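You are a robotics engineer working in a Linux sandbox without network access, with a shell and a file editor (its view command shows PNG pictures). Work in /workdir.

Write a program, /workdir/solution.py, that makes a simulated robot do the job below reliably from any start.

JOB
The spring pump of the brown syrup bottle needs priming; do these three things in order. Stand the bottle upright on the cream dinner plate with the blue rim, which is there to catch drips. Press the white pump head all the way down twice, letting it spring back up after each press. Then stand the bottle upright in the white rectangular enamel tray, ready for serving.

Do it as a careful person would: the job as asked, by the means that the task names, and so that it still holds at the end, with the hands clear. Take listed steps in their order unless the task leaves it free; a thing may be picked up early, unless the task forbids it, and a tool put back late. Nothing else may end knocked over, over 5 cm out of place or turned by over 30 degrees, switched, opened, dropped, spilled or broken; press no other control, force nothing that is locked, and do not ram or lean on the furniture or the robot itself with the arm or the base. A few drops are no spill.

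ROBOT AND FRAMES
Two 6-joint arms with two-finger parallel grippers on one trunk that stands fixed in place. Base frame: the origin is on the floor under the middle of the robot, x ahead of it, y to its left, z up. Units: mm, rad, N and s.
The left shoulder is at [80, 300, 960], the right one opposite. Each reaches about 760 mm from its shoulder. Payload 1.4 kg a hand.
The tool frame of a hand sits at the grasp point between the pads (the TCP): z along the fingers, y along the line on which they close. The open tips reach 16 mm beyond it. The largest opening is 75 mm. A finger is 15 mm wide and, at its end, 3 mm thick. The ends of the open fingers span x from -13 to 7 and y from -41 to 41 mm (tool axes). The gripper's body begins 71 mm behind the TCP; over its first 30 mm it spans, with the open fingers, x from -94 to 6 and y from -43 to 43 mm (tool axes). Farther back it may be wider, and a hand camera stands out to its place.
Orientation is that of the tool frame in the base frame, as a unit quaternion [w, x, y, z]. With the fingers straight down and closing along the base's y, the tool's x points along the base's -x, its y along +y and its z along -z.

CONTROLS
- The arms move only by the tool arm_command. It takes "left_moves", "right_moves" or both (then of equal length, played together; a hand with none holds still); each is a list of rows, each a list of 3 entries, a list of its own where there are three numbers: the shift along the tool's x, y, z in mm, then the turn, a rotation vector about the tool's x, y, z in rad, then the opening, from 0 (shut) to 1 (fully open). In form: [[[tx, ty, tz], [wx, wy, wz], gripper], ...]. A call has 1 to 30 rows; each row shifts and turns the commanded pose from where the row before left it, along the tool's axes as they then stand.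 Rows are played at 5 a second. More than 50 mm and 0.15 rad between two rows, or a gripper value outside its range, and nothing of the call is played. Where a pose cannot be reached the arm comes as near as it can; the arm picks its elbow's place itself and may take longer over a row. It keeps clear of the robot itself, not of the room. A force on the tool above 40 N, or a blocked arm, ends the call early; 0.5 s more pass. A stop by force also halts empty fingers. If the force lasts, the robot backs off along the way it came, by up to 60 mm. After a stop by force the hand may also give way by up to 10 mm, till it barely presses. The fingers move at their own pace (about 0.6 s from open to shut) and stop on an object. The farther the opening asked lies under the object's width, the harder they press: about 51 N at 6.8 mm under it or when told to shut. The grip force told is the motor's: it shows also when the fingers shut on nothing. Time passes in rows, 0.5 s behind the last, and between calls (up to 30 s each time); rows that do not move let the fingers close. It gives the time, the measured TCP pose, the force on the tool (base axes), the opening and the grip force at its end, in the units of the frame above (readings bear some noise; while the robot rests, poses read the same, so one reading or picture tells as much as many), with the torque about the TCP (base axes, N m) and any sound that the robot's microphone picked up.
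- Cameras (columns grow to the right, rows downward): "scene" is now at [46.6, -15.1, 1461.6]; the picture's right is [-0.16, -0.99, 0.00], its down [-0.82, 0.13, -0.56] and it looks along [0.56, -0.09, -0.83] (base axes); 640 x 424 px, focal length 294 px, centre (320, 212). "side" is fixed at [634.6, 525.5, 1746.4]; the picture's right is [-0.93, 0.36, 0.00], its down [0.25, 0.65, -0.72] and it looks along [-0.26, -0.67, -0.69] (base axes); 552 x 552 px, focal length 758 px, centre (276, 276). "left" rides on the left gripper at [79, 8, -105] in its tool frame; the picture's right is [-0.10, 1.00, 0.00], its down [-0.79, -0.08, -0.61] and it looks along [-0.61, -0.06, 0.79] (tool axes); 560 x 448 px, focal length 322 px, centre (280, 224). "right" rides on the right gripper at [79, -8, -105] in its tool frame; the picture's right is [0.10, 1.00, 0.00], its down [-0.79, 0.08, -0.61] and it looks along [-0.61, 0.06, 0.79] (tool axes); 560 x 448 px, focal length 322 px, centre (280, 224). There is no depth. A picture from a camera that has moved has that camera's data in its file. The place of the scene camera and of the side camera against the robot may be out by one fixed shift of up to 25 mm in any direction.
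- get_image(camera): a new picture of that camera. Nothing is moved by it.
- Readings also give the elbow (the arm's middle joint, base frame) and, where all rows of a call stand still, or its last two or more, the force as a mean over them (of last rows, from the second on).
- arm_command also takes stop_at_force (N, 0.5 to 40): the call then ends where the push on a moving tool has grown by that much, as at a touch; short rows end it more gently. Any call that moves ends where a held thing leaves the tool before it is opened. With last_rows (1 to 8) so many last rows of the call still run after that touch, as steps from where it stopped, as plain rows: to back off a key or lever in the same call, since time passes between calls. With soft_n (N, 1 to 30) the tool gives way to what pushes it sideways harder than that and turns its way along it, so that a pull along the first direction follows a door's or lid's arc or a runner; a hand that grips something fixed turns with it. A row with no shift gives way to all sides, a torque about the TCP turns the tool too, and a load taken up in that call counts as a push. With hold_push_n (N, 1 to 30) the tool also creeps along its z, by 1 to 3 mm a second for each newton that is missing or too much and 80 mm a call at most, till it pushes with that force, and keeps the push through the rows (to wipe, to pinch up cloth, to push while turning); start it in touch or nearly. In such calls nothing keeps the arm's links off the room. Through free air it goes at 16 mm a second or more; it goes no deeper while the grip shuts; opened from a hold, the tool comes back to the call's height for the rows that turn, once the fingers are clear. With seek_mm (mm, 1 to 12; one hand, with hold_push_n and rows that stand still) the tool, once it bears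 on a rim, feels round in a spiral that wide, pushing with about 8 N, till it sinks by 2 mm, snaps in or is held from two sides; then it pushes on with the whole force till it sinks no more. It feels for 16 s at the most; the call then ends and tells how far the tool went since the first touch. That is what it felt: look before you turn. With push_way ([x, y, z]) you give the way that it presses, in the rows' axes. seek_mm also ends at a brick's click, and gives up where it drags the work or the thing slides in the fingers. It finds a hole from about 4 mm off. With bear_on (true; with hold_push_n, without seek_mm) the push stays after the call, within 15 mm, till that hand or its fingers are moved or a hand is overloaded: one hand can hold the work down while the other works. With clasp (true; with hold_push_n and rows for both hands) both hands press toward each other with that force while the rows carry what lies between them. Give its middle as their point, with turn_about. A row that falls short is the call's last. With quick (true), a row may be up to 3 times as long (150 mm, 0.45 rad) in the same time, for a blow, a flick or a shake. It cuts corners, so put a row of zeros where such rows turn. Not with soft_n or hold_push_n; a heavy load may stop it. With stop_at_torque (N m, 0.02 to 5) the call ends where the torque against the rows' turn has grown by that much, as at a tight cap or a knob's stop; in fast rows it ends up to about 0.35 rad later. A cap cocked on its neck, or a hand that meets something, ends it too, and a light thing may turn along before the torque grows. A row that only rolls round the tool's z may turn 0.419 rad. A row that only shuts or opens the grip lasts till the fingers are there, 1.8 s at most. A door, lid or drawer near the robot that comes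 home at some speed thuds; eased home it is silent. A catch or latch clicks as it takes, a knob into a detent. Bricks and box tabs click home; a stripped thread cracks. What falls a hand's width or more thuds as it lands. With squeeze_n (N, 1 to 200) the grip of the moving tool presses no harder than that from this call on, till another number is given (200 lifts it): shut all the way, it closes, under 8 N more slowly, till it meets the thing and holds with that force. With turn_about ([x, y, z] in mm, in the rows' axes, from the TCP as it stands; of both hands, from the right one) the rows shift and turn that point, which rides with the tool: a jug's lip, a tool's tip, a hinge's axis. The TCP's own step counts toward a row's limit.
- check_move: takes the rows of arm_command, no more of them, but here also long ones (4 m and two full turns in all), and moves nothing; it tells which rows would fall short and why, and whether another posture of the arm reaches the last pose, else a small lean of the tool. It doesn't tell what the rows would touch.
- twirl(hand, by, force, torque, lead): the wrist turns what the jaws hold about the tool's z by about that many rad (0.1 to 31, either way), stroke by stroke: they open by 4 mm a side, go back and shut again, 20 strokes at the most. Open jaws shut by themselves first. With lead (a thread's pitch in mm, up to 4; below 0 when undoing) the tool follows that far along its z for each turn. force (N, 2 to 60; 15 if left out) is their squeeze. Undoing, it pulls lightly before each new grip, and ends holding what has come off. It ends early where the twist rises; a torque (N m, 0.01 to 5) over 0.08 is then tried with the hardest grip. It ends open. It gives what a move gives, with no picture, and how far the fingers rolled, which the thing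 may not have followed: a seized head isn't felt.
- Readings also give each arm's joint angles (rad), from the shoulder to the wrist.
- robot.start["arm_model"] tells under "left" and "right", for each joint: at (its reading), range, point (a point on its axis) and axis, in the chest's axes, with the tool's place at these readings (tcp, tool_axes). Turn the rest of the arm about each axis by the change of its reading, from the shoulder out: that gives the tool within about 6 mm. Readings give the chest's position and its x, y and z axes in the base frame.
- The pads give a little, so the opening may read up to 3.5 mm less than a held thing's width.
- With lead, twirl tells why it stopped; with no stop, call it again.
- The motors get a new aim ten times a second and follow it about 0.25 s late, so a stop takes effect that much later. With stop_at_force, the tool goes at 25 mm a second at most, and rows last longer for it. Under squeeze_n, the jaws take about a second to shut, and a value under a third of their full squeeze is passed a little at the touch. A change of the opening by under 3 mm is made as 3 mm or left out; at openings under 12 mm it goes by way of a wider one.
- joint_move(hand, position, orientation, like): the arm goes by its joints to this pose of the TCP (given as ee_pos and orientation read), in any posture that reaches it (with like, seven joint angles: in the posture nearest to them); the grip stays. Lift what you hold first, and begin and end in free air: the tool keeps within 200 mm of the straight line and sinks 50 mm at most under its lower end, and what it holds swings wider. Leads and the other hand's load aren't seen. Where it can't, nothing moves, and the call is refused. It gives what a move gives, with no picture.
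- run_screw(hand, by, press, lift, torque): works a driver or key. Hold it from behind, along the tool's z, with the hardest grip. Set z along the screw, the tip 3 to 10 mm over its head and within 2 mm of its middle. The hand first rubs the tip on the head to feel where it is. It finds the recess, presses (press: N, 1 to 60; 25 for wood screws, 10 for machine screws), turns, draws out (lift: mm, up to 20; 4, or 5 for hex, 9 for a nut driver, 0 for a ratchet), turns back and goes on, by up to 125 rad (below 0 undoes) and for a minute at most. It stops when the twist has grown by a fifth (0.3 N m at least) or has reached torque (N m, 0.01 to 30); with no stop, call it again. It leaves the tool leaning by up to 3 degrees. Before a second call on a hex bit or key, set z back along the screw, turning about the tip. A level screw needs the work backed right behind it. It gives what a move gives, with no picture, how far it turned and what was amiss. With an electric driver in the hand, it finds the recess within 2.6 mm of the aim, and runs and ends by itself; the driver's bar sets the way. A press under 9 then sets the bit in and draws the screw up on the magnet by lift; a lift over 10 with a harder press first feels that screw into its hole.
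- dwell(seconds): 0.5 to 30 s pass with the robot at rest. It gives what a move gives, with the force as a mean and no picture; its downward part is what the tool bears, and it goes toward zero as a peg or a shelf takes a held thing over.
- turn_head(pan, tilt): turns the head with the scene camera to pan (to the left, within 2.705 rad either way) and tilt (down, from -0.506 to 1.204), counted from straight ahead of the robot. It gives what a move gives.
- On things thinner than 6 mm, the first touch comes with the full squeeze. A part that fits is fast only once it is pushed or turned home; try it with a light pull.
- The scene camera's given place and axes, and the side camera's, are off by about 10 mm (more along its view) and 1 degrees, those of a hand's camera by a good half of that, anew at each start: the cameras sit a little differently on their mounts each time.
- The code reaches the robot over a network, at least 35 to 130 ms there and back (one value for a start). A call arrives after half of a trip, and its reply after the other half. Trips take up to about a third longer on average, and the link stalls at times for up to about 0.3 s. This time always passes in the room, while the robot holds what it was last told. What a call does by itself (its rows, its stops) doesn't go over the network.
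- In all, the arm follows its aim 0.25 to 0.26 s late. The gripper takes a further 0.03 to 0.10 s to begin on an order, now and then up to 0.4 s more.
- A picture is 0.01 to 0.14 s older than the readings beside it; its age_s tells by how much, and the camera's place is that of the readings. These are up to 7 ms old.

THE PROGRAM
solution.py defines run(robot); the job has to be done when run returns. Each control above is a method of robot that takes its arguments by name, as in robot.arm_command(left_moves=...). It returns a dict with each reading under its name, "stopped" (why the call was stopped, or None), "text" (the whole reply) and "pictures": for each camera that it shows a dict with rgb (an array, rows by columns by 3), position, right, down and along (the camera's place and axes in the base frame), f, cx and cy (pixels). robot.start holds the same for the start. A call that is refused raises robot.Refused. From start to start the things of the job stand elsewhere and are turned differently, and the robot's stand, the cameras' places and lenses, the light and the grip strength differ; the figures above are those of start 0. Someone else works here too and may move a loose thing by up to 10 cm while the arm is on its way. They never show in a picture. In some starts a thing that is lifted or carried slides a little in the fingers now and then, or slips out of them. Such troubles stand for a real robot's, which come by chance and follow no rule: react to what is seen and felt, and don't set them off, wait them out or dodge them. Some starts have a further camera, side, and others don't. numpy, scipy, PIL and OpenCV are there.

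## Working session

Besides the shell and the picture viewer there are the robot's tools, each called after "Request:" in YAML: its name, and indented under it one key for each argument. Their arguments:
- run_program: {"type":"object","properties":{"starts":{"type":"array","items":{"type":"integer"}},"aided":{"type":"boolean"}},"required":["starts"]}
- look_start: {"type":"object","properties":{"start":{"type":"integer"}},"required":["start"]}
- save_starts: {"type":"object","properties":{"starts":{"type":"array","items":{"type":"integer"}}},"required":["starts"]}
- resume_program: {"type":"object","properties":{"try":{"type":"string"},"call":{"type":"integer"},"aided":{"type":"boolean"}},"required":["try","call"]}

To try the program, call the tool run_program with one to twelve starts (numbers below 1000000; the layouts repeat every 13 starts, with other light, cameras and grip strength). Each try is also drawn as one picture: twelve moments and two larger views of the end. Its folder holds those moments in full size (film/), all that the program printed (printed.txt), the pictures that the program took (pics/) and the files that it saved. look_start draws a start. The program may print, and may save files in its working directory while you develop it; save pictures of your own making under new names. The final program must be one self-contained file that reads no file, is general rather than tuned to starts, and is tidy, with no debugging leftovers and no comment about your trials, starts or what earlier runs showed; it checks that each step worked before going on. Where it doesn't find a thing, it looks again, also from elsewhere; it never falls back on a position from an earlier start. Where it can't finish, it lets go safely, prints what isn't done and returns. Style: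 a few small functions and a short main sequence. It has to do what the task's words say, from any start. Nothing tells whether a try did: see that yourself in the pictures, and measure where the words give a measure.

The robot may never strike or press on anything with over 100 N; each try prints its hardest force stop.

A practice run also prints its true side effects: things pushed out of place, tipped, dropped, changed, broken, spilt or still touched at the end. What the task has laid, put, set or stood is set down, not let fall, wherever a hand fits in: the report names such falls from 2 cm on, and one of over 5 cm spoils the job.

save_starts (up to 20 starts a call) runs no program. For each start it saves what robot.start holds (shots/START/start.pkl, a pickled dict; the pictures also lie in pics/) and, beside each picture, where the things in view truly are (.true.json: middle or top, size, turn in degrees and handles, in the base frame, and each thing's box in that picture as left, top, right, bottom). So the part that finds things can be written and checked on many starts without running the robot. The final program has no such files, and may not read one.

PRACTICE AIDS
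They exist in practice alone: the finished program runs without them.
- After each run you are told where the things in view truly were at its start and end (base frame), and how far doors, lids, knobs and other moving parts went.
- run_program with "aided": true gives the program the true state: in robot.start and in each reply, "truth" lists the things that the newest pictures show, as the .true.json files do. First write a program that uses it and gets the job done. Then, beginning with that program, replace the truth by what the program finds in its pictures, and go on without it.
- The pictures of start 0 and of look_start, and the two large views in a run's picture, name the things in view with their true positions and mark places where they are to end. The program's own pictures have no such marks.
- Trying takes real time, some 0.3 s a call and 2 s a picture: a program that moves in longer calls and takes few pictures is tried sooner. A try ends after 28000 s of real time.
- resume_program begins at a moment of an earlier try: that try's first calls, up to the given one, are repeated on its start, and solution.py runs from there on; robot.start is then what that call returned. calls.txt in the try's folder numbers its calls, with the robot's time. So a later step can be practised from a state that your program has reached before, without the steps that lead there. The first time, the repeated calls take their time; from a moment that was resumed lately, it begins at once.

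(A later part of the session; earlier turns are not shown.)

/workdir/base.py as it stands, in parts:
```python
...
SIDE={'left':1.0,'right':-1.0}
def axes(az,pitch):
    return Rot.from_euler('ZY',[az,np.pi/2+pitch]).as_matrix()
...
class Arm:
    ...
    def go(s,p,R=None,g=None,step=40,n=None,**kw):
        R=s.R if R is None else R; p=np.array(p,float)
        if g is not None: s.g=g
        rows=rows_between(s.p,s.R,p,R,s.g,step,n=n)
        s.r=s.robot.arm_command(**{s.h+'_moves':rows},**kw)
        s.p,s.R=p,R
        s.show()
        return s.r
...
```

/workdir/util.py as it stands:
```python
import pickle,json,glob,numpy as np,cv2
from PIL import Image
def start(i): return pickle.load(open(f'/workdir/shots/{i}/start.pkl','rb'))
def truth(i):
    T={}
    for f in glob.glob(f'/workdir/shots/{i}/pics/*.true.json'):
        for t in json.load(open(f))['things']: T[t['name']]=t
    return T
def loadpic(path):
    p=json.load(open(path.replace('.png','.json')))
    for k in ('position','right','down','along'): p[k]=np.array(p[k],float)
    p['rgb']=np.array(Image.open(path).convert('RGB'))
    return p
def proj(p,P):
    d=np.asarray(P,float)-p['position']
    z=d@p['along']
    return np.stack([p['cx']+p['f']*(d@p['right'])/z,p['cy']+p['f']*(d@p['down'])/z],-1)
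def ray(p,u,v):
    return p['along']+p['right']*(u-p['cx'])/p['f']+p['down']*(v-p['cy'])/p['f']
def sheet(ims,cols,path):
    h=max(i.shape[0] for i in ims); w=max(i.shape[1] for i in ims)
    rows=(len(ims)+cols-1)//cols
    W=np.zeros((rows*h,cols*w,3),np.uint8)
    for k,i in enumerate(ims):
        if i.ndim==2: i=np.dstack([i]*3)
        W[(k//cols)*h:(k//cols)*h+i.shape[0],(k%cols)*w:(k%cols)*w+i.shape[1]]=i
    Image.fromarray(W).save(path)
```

View /workdir/pics/a.png

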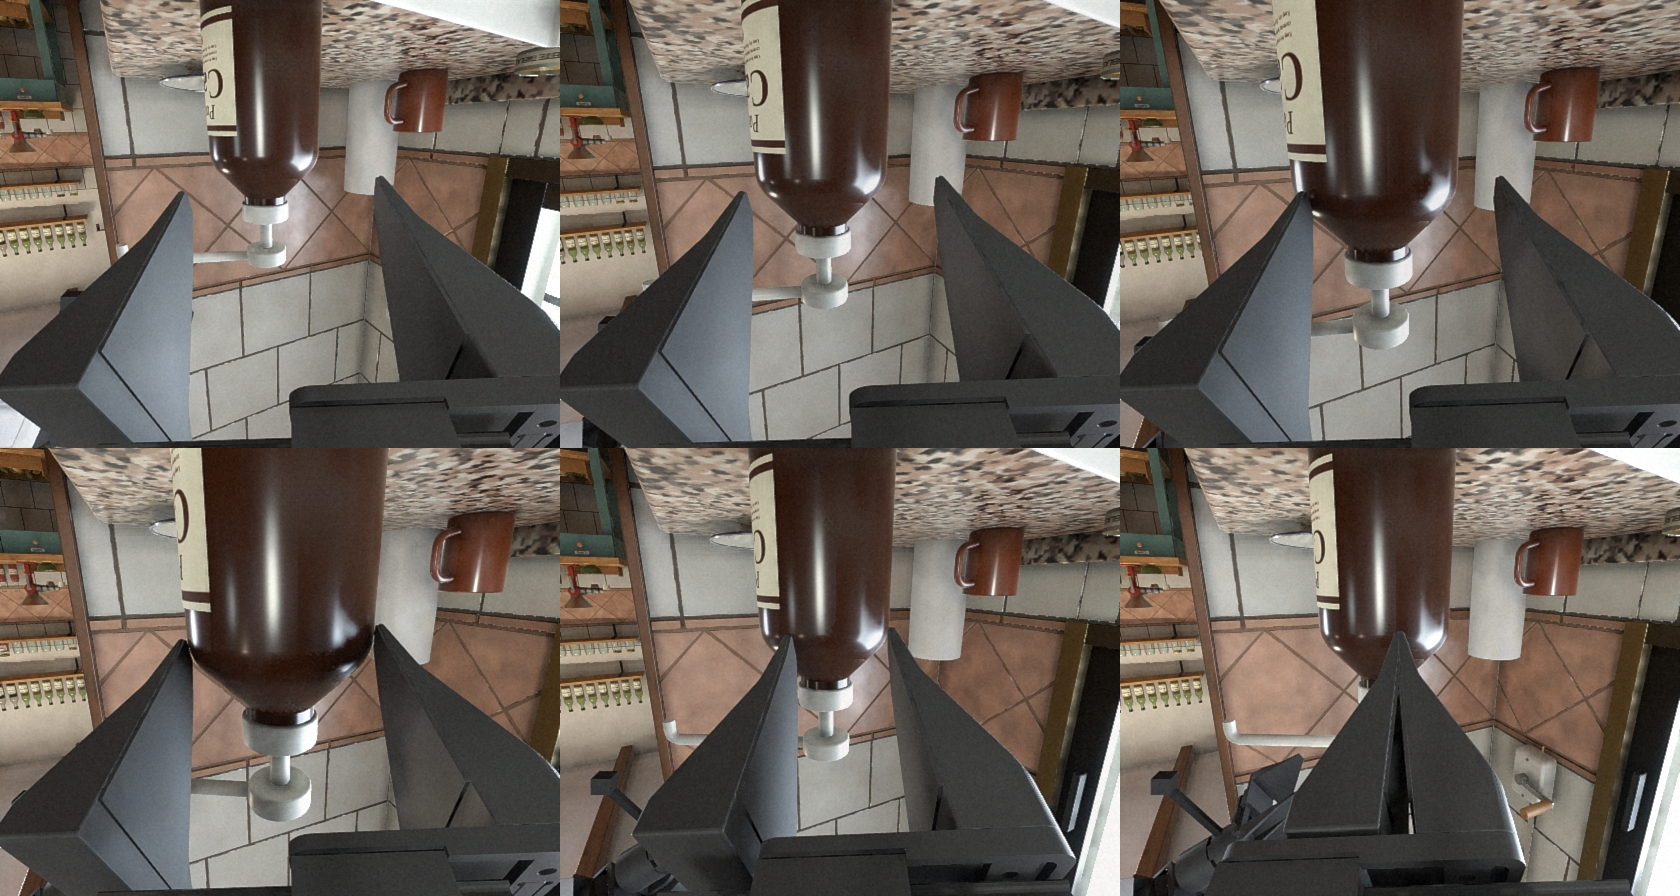

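View /workdir/pics/b.png

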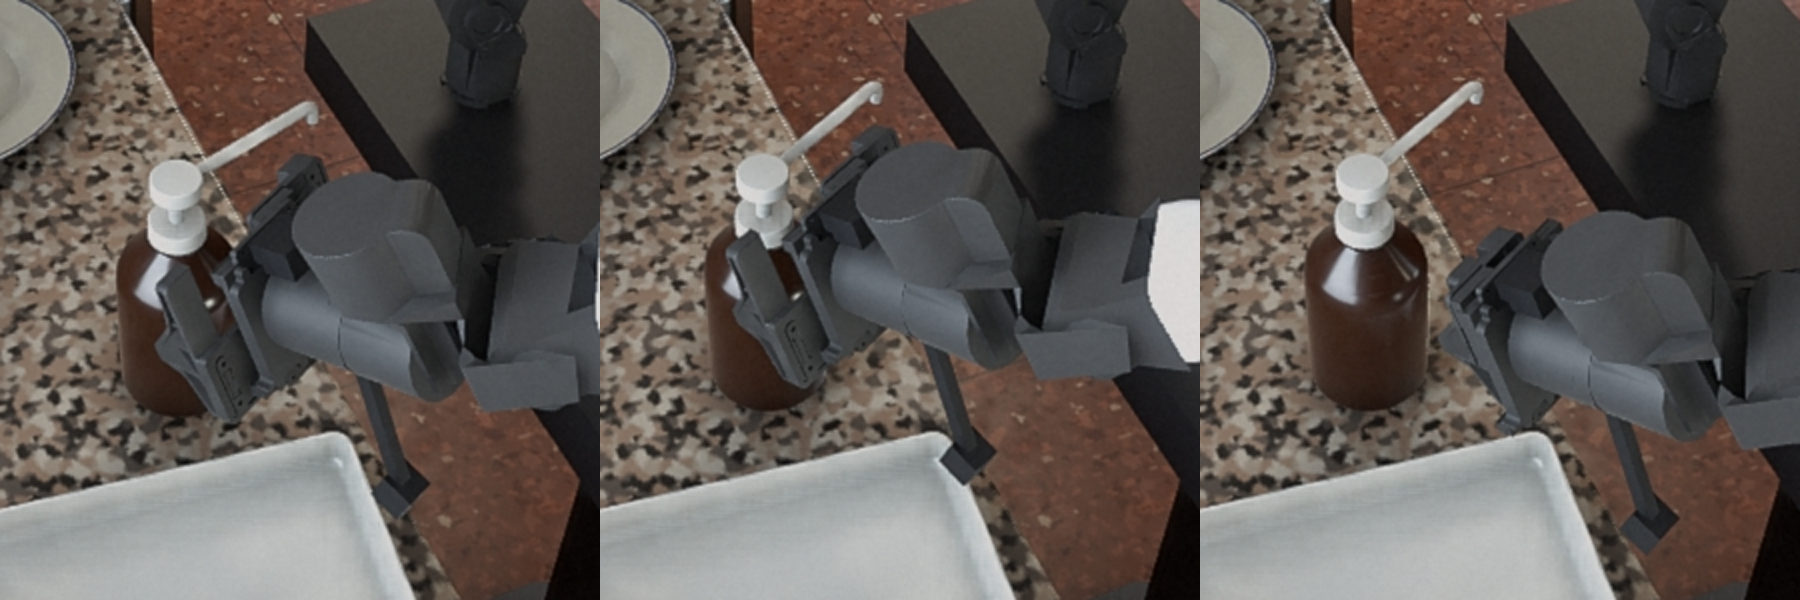

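```bash
cd /workdir; cat > fitprof.py <<'E'
from util import *
from scipy.spatial.transform import Rotation as Rot
from scipy.optimize import least_squares
from scipy.ndimage import map_coordinates,gaussian_filter
np.set_printoptions(precision=1,suppress=True,linewidth=200)
d='runs/002_start0/pics/'
ims=[]
for f in ['017_left.png','025_left.png']:
    p=loadpic(d+f)
    im=cv2.resize(p['rgb'][130:390,170:390],None,fx=4,fy=4,interpolation=cv2.INTER_CUBIC)
    for u in range(180,390,20): cv2.line(im,((u-170)*4+2,0),((u-170)*4+2,12),(0,255,0));cv2.putText(im,str(u),((u-170)*4-10,24),0,.4,(0,255,0))
    for v in range(140,390,20): cv2.line(im,(0,(v-130)*4+2),(12,(v-130)*4+2),(0,255,0));cv2.putText(im,str(v),(14,(v-130)*4+6),0,.4,(0,255,0))
    ims.append(im)
sheet(ims,2,'pics/a.png')
E
python3 fitprof.py
```

```text
(no output)
```

View /workdir/pics/a.png

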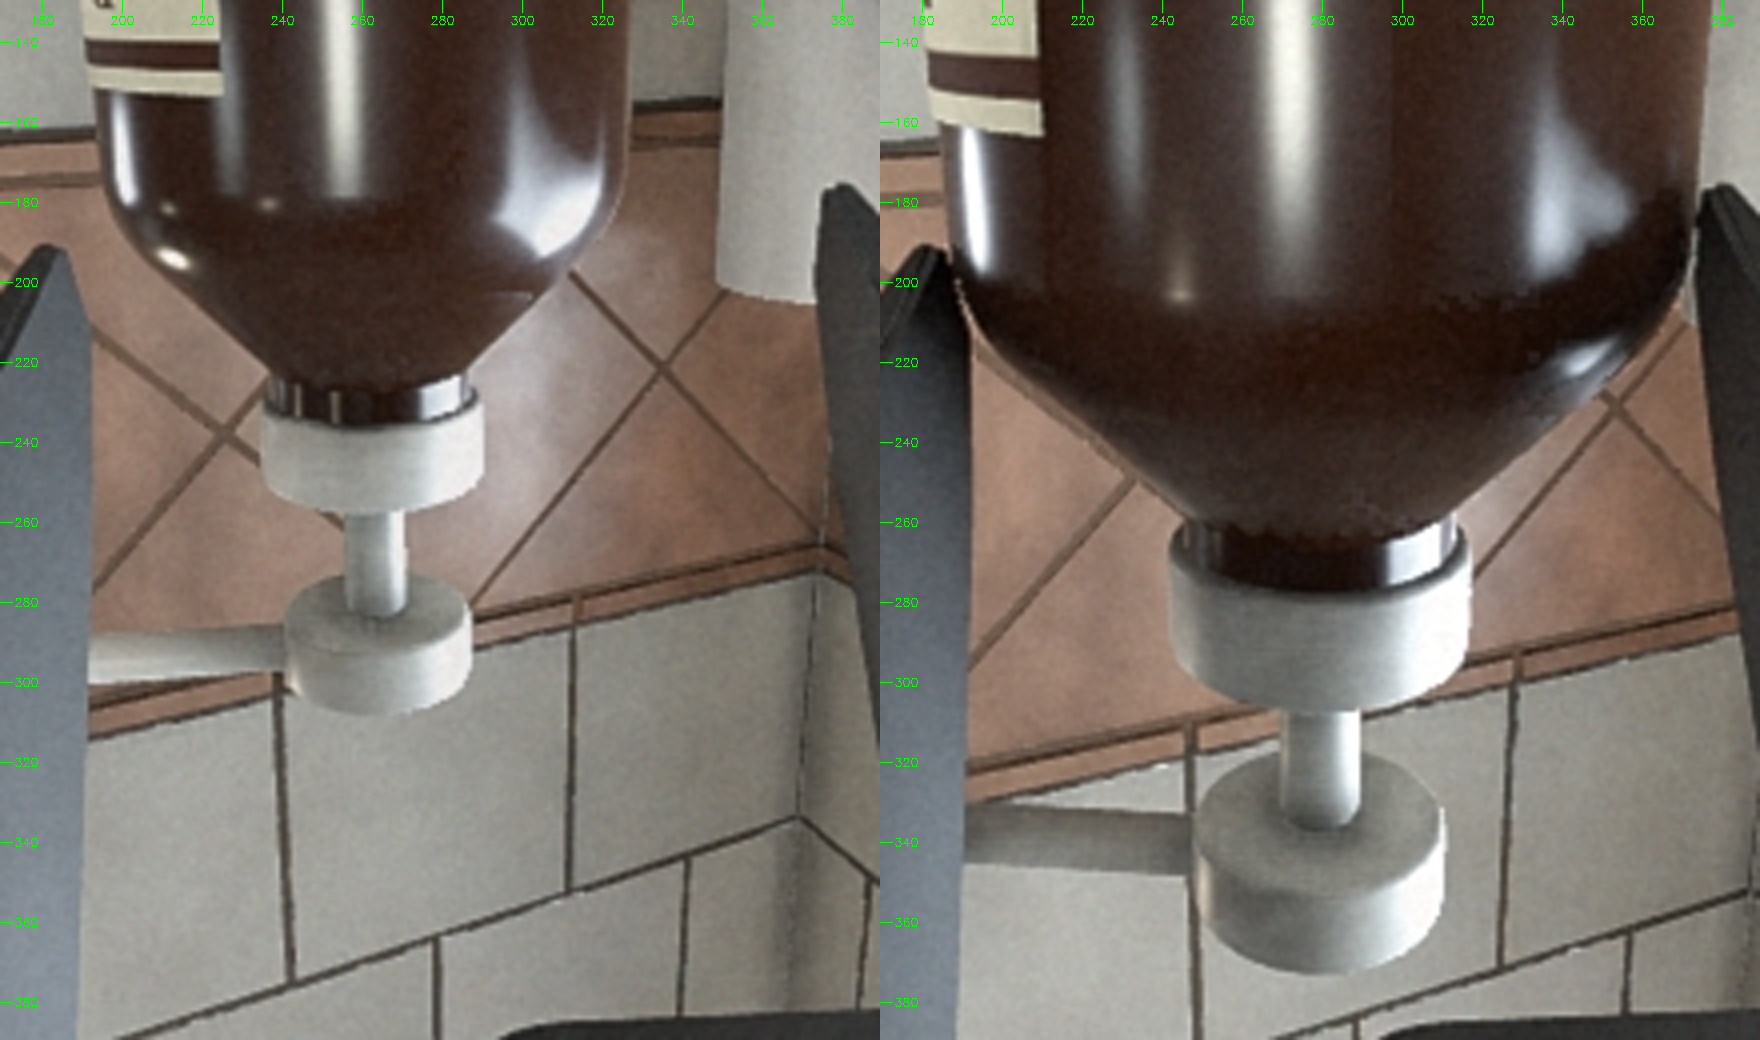

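```bash
cd /workdir; cat > fitprof.py <<'E'
from util import *
from scipy.spatial.transform import Rotation as Rot
from scipy.optimize import least_squares
np.set_printoptions(precision=1,suppress=True,linewidth=200)
d='runs/002_start0/pics/'
def cv(pts,x0): return np.array([[170+(x-x0+.5)/4,130+(y+.5)/4] for x,y in pts])
obs={'017_left.png':dict(cb=cv([(262,420),(375,428),(483,410)],0),ct=cv([(262,478),(375,513),(484,472)],0),hb=cv([(287,620),(378,655),(472,612),(378,574)],0),ht=cv([(288,675),(380,715),(472,665)],0),
  neck=cv([(272,385),(470,378)],0),cone=cv([(170,275),(240,345),(570,272),(500,338)],0),body=cv([(98,150),(630,130)],0),stem=cv([(345,550),(404,550)],0)),
 '025_left.png':dict(cb=cv([(1169,552),(1320,597),(1471,545)],880),ct=cv([(1171,635),(1325,711),(1472,628)],880),hb=cv([(1194,812),(1322,883),(1445,818),(1320,748)],880),ht=cv([(1196,890),(1322,973),(1445,892)],880),
  neck=cv([(1185,525),(1456,522)],880),cone=cv([(1040,392),(1140,472),(1600,392),(1500,472)],880),body=cv([(1704,80),(940,160)],880),stem=cv([(1282,740),(1361,740)],880))}
P={f:loadpic(d+f) for f in obs}
for f,p in P.items():
    g=p['rgb'].astype(float).mean(2)
    ex=[]
    for v in (5,30,55):
        row=g[v-3:v+4].mean(0); lo,hi=(322,345) if f[:3]=='017' else (372,400)
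        k=lo+np.argmax(np.diff(row)[lo:hi]); ex.append([k+1,v+.5])
    print(ex); obs[f]['body']=np.vstack([obs[f]['body'],ex])
def sil(r,z,nz,C):
    D=np.hypot(C[0],C[1]);a=np.arctan2(C[1],C[0])
    ph=np.arccos(np.clip((r+nz*(z-C[2]))/D,-1,1))
    return [np.stack([r*np.cos(a+s*ph),r*np.sin(a+s*ph),z],-1) for s in (-1,1)]
def curves(g,C):
    rc,zc,rh,zb,zt,rn,z1,z2,rs=g
    t=np.linspace(0,2*np.pi,200);ring=lambda r,z:[np.stack([r*np.cos(t),r*np.sin(t),z+0*t],-1)]
    s=np.linspace(0,1,50)
    return dict(cb=ring(rc,zc),ct=ring(rc,154),hb=ring(rh,zb),ht=ring(rh,zt),neck=sil(rn+0*s,120+30*s,0,C),stem=sil(rs+0*s,150+30*s,0,C),body=sil(40+0*s,120*s,0,C),cone=sil(40+(rn-40)*s,z1+(z2-z1)*s,(40-rn)/(z2-z1),C))
def dist(poly,q):
    a=poly[:-1];b=poly[1:]-a
    t=np.clip(((q-a)*b).sum(1)/(b*b).sum(1),0,1);e=q-a-t[:,None]*b
    k=np.argmin((e*e).sum(1));return (b[k,0]*e[k,1]-b[k,1]*e[k,0])/np.linalg.norm(b[k])
def world(x):
    return np.array([421,-81,1054.])+x[:3],Rot.from_rotvec([x[3],x[4],0]).as_matrix()
def res(x):
    out=[]
    for i,(f,o) in enumerate(obs.items()):
        p=P[f];c,R=world(x[9+5*i:14+5*i]);c=c-154*R[:,2]
        cu=curves(x[:9],R.T@(p['position']-c))
        for k,pts in o.items():
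            pl=[proj(p,c+X@R.T) for X in cu[k]]
            for q in pts: out.append(min((dist(l,q) for l in pl),key=abs))
    return np.array(out)
x0=np.array([18.5,140,17,176,190,16,110,135,5]+[0,0,25,0,0]+[0,-5,25,0,0],float)
r=least_squares(res,x0,x_scale=[1]*9+[1,1,1,.01,.01]*2)
print(r.x[:9],r.x[9:12],np.degrees(r.x[12:14]),r.x[14:17],np.degrees(r.x[17:]),r.fun)
E
python3 fitprof.py
```

```text
[[np.int64(331), 5.5], [np.int64(331), 30.5], [np.int64(330), 55.5]]
[[np.int64(388), 5.5], [np.int64(386), 30.5], [np.int64(384), 55.5]]
[ 18.1 141.3  15.6 177.6 188.7  15.8 111.6 135.9   4.9] [-29.1   8.1  31.6] [-7.1 -6.7] [-19.7   1.7  26.8] [-6.2 -6. ] [-1.8  0.4 -0.8 -0.2 -0.3  0.3  0.7 -0.9 -0.2 -0.5  0.4  0.4 -0.5  0.2  0.3 -1.7 -0.   0.2  0.5 -0.1  0.1  0.2 -0.4  0.1  0.4  0.4  0.3  0.9  1.   0.2 -0.1 -0.9 -0.3  1.2  0.1  1.1 -0.3 -0.4 -0.4
  0.1 -0.   0.8  0.4 -0.5 -0.1  0.8  0.1 -0.4 -0.3 -0.1 -0.3 -0.3]
```

```bash
cd /workdir
cat base.py - > solution.py <<'E'
def run(robot):
    A={h:Arm(robot,h) for h in SIDE}
    for pan,tilt in ((-1.2,0.6),(-2.2,0.6),(1.2,0.6),(2.2,0.6),(-1.0,0.0)):
        robot.turn_head(pan=pan,tilt=tilt); robot.get_image(camera='scene')
    a=A['right']
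    robot.turn_head(pan=-1.2,tilt=0.7)
    p0=a.p.copy()
    for k in (0.3,0.5,0.7):
        a.go(p0+[0,0,86*k],axes(0,np.radians(90-40*k)),step=10,stop_at_force=10)
        print(a.r['right_joint angles'],a.r['right_elbow'])
        if a.r['stopped']: break
    robot.get_image(camera='scene')
E
```

```text
(no output)
```

Request:
run_program:
  starts: [0]
  aided: true

```text
start 0: the program ran to its end; ended at 17 s after 14 calls; force stops 0; side effects: none; picture: runs/003_start0/film.png
truly, at the start (base frame, mm): cocoa syrup bottle middle [421.0, -81.0, 977.0], turned -73.0 degrees; dirty plate middle [505.0, -417.0, 912.0], turned 173.0 degrees; syrup pump middle [399.0, -88.0, 1080.0], slid to -0.0 (shut 0.0, open 16.0); enamel tray middle [496.0, 88.0, 915.0], turned -7.0 degrees
truly, at the end (base frame, mm): cocoa syrup bottle middle [421.0, -81.0, 977.0], turned -73.0 degrees; dirty plate middle [505.0, -417.0, 912.0], turned 173.0 degrees; syrup pump middle [399.0, -88.0, 1080.0], slid to -0.0 (shut 0.0, open 16.0); enamel tray middle [496.0, 88.0, 915.0], turned -7.0 degrees
truly, parts that move: syrup pump slides from 0 (shut) to 16 (open) mm: -0 at the start, -0 to -0 on the way, -0 at the end
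 right t 15.0 cmd [ 238.2 -461.4 1059.8] err [-1.4  2.  -2.8] rot [0.3 0.9 0. ] F [1.0, 0.0, -0.1] w 75.0 0.1 None []
[-0.705, -0.089, 0.0, 1.581, 1.504, 1.442, -0.696] [57.0, -297.8, 1223.2]
 right t 16.5 cmd [ 238.2 -461.4 1077. ] err [  5.    9.7 -17.1] rot [2.4 5.3 2.6] F [-0.4, 1.1, -0.6] w 75.0 0.0 stopped in row 2 (right hand): the force on the tool changed by as much as was asked; the commanded pose now lies on the row's line, as far along as the tool got []
[-0.714, -0.103, 0.0, 1.583, 1.503, 1.363, -0.735] [55.1, -295.1, 1223.1]
```

```bash
cd /workdir; python3 - <<'E'
from util import *
fs=sorted(glob.glob('runs/003_start0/pics/*scene.png'))[1:]
sheet([loadpic(f)['rgb'] for f in fs],2,'pics/a.png')
E
```

```text
(no output)
```

View /workdir/pics/a.png

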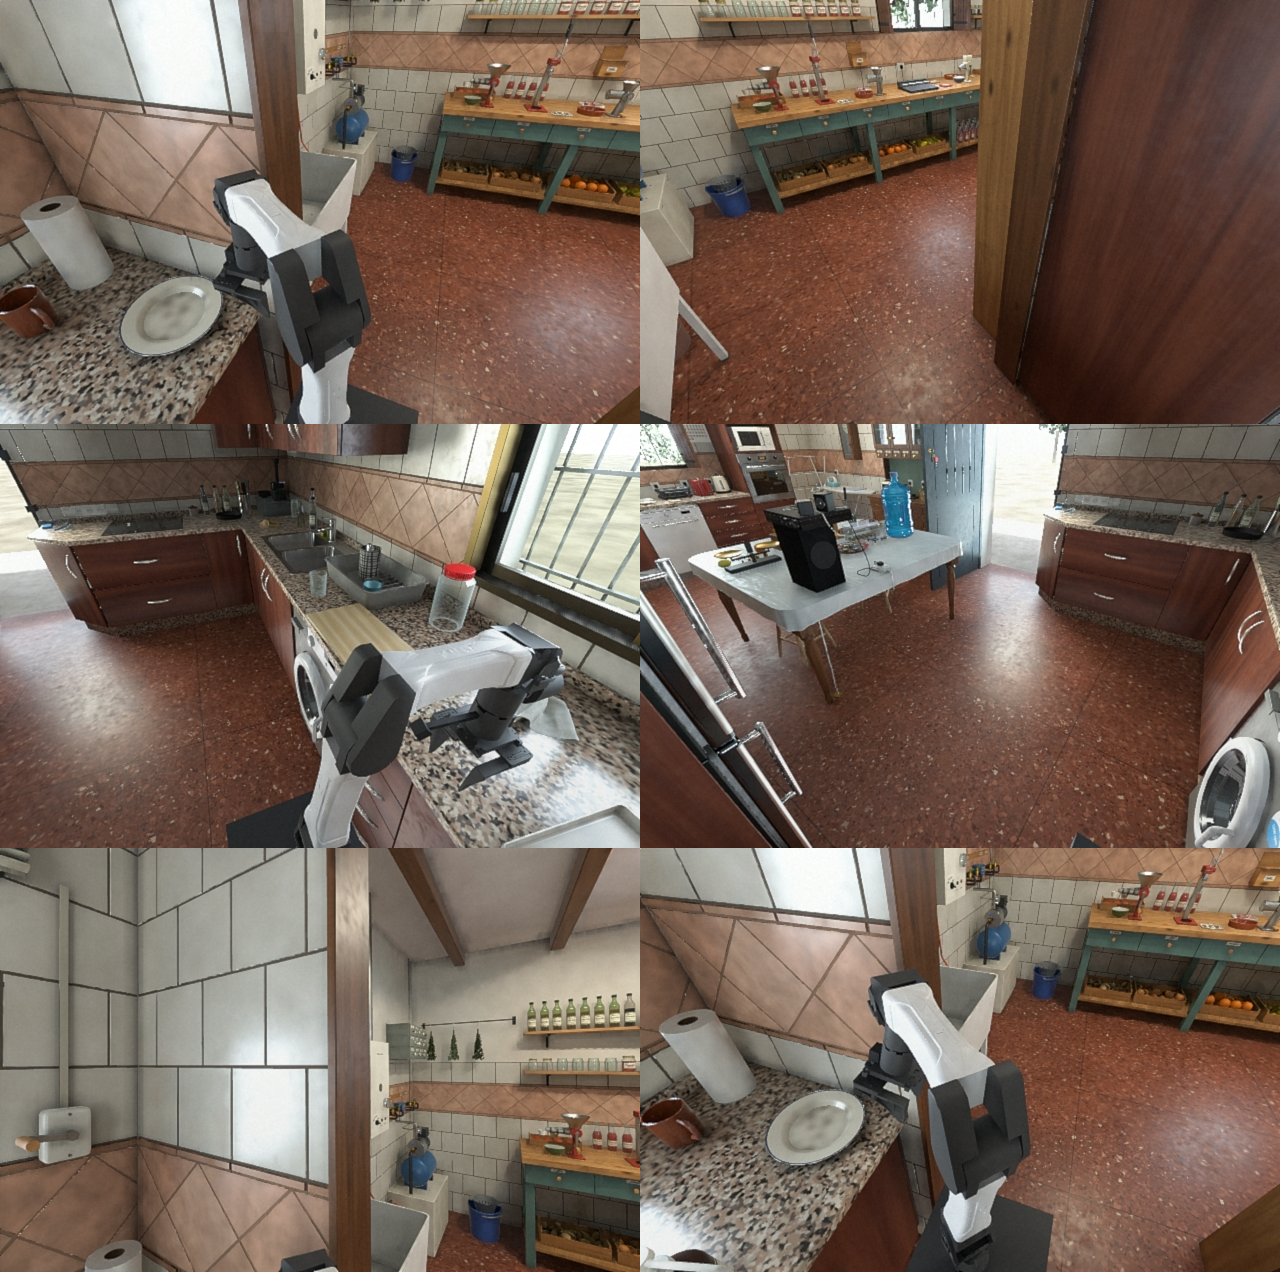

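```bash
cd /workdir
cat > base.py <<'E'
import numpy as np
from scipy.spatial.transform import Rotation as Rot
np.set_printoptions(precision=1,suppress=True,linewidth=200)
SIDE={'left':1.0,'right':-1.0}
def axes(az,pitch):
    return Rot.from_euler('ZY',[az,np.pi/2+pitch]).as_matrix()
def base(h): return np.array([60,300*SIDE[h],960.])
def pose(r,h):
    q=list(r[h+'_orientation'])
    return np.array(r[h+'_ee_pos'],float),Rot.from_quat(q[1:]+q[:1]).as_matrix()
def to_polar(h,p,R):
    w=p-R@[44,0,166.3]-base(h)
    q1=np.arctan2(w[1],w[0])
    th,a,b=(Rot.from_euler('z',-q1)*Rot.from_matrix(R)).as_euler('YXZ')
    return np.array([q1,np.hypot(w[0],w[1]),w[2],th%(2*np.pi),a,b])
def from_polar(h,s):
    R=(Rot.from_euler('z',s[0])*Rot.from_euler('YXZ',s[3:])).as_matrix()
    return base(h)+[s[1]*np.cos(s[0]),s[1]*np.sin(s[0]),s[2]]+R@[44,0,166.3],R
def steps(p0,R0,p1,R1,step):
    return int(max(1,np.ceil(np.linalg.norm(p1-p0)/step),np.ceil(Rot.from_matrix(R0.T@R1).magnitude()/step*330)))
class Arm:
    def __init__(s,robot,h):
        s.robot,s.h=robot,h; s.r=robot.start; s.p,s.R=pose(s.r,h); s.g=1.0
    def play(s,path,**kw):
        for k in range(0,len(path),30):
            rows=[]
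            for p,R in path[k:k+30]:
                rows.append([(s.R.T@(p-s.p)).tolist(),Rot.from_matrix(s.R.T@R).as_rotvec().tolist(),float(s.g)]); s.p,s.R=p,R
            s.r=s.robot.arm_command(**{s.h+'_moves':rows},**kw)
            s.show()
            if s.r['stopped']: s.p,s.R=pose(s.r,s.h); break
        return s.r
    def go(s,p,R=None,g=None,step=30,n=None,**kw):
        R=s.R if R is None else R; p=np.array(p,float)
        if g is not None: s.g=g
        n=n or steps(s.p,s.R,p,R,step); w=Rot.from_matrix(s.R.T@R).as_rotvec()
        return s.play([(s.p+(p-s.p)*k/n,s.R@Rot.from_rotvec(w*k/n).as_matrix()) for k in range(1,n+1)],**kw)
    def swing(s,p,R):
        p=np.array(p,float)
        a,b=to_polar(s.h,s.p,s.R),to_polar(s.h,p,R); n=steps(s.p,s.R,p,R,30)+1
        return s.play([from_polar(s.h,a+(b-a)*k/n) for k in range(1,n+1)])
    def park(s): s.swing([330,300*SIDE[s.h],1310],axes(0,np.radians(10)))
    def show(s,tag=''):
        m,M=pose(s.r,s.h);h=s.h
        print(tag,h,'t',s.r['clock'],'cmd',s.p,'err',m-s.p,'rot',np.degrees(Rot.from_matrix(M@s.R.T).as_rotvec()),'F',s.r[h+'_force'],'w',s.r[h+'_grip_width'],s.r[h+'_grip_force'],s.r['stopped'])
def things(r): return {t['name']:t for t in r['truth']}
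E
cat base.py - > solution.py <<'E'
import pickle
def run(robot):
    T=things(robot.start); log=[]
    def snap(cam,tag):
        r=robot.get_image(camera=cam); T.update(things(r))
        log.append(dict(tag=tag,cam=cam,pic=r['pictures'][cam],truth=dict(T),r={k:v for k,v in r.items() if k not in('pictures','truth','text')}))
    A={h:Arm(robot,h) for h in SIDE}
    for h,a in A.items(): a.park()
    robot.turn_head(pan=0,tilt=0.85); snap('scene','park')
    for h,a in A.items():
        snap(h,'park')
        c=np.array(T['cocoa syrup bottle']['centre'][:2]+[1070.])
        az=np.arctan2(c[1]-base(h)[1],c[0]-60)
        R=axes(az,np.radians(15 if h=='left' else 10))
        u=np.array([np.cos(az),np.sin(az),0])
        a.swing(c-u*170+[0,0,70],R)
        a.go(c-u*170,R); snap(h,'far')
        sp=np.radians(T['cocoa syrup bottle']['yaw']-90)
        c=np.array(T['cocoa syrup bottle']['centre'][:2]+[1070.])
        if np.cos(sp-az)>-0.5:
            a.go(c-u*70,R); snap(h,'near')
        a.go(c-u*170+[0,0,70],R)
        a.park()
    pickle.dump(log,open('log.pkl','wb'))
E
```

```text
(no output)
```

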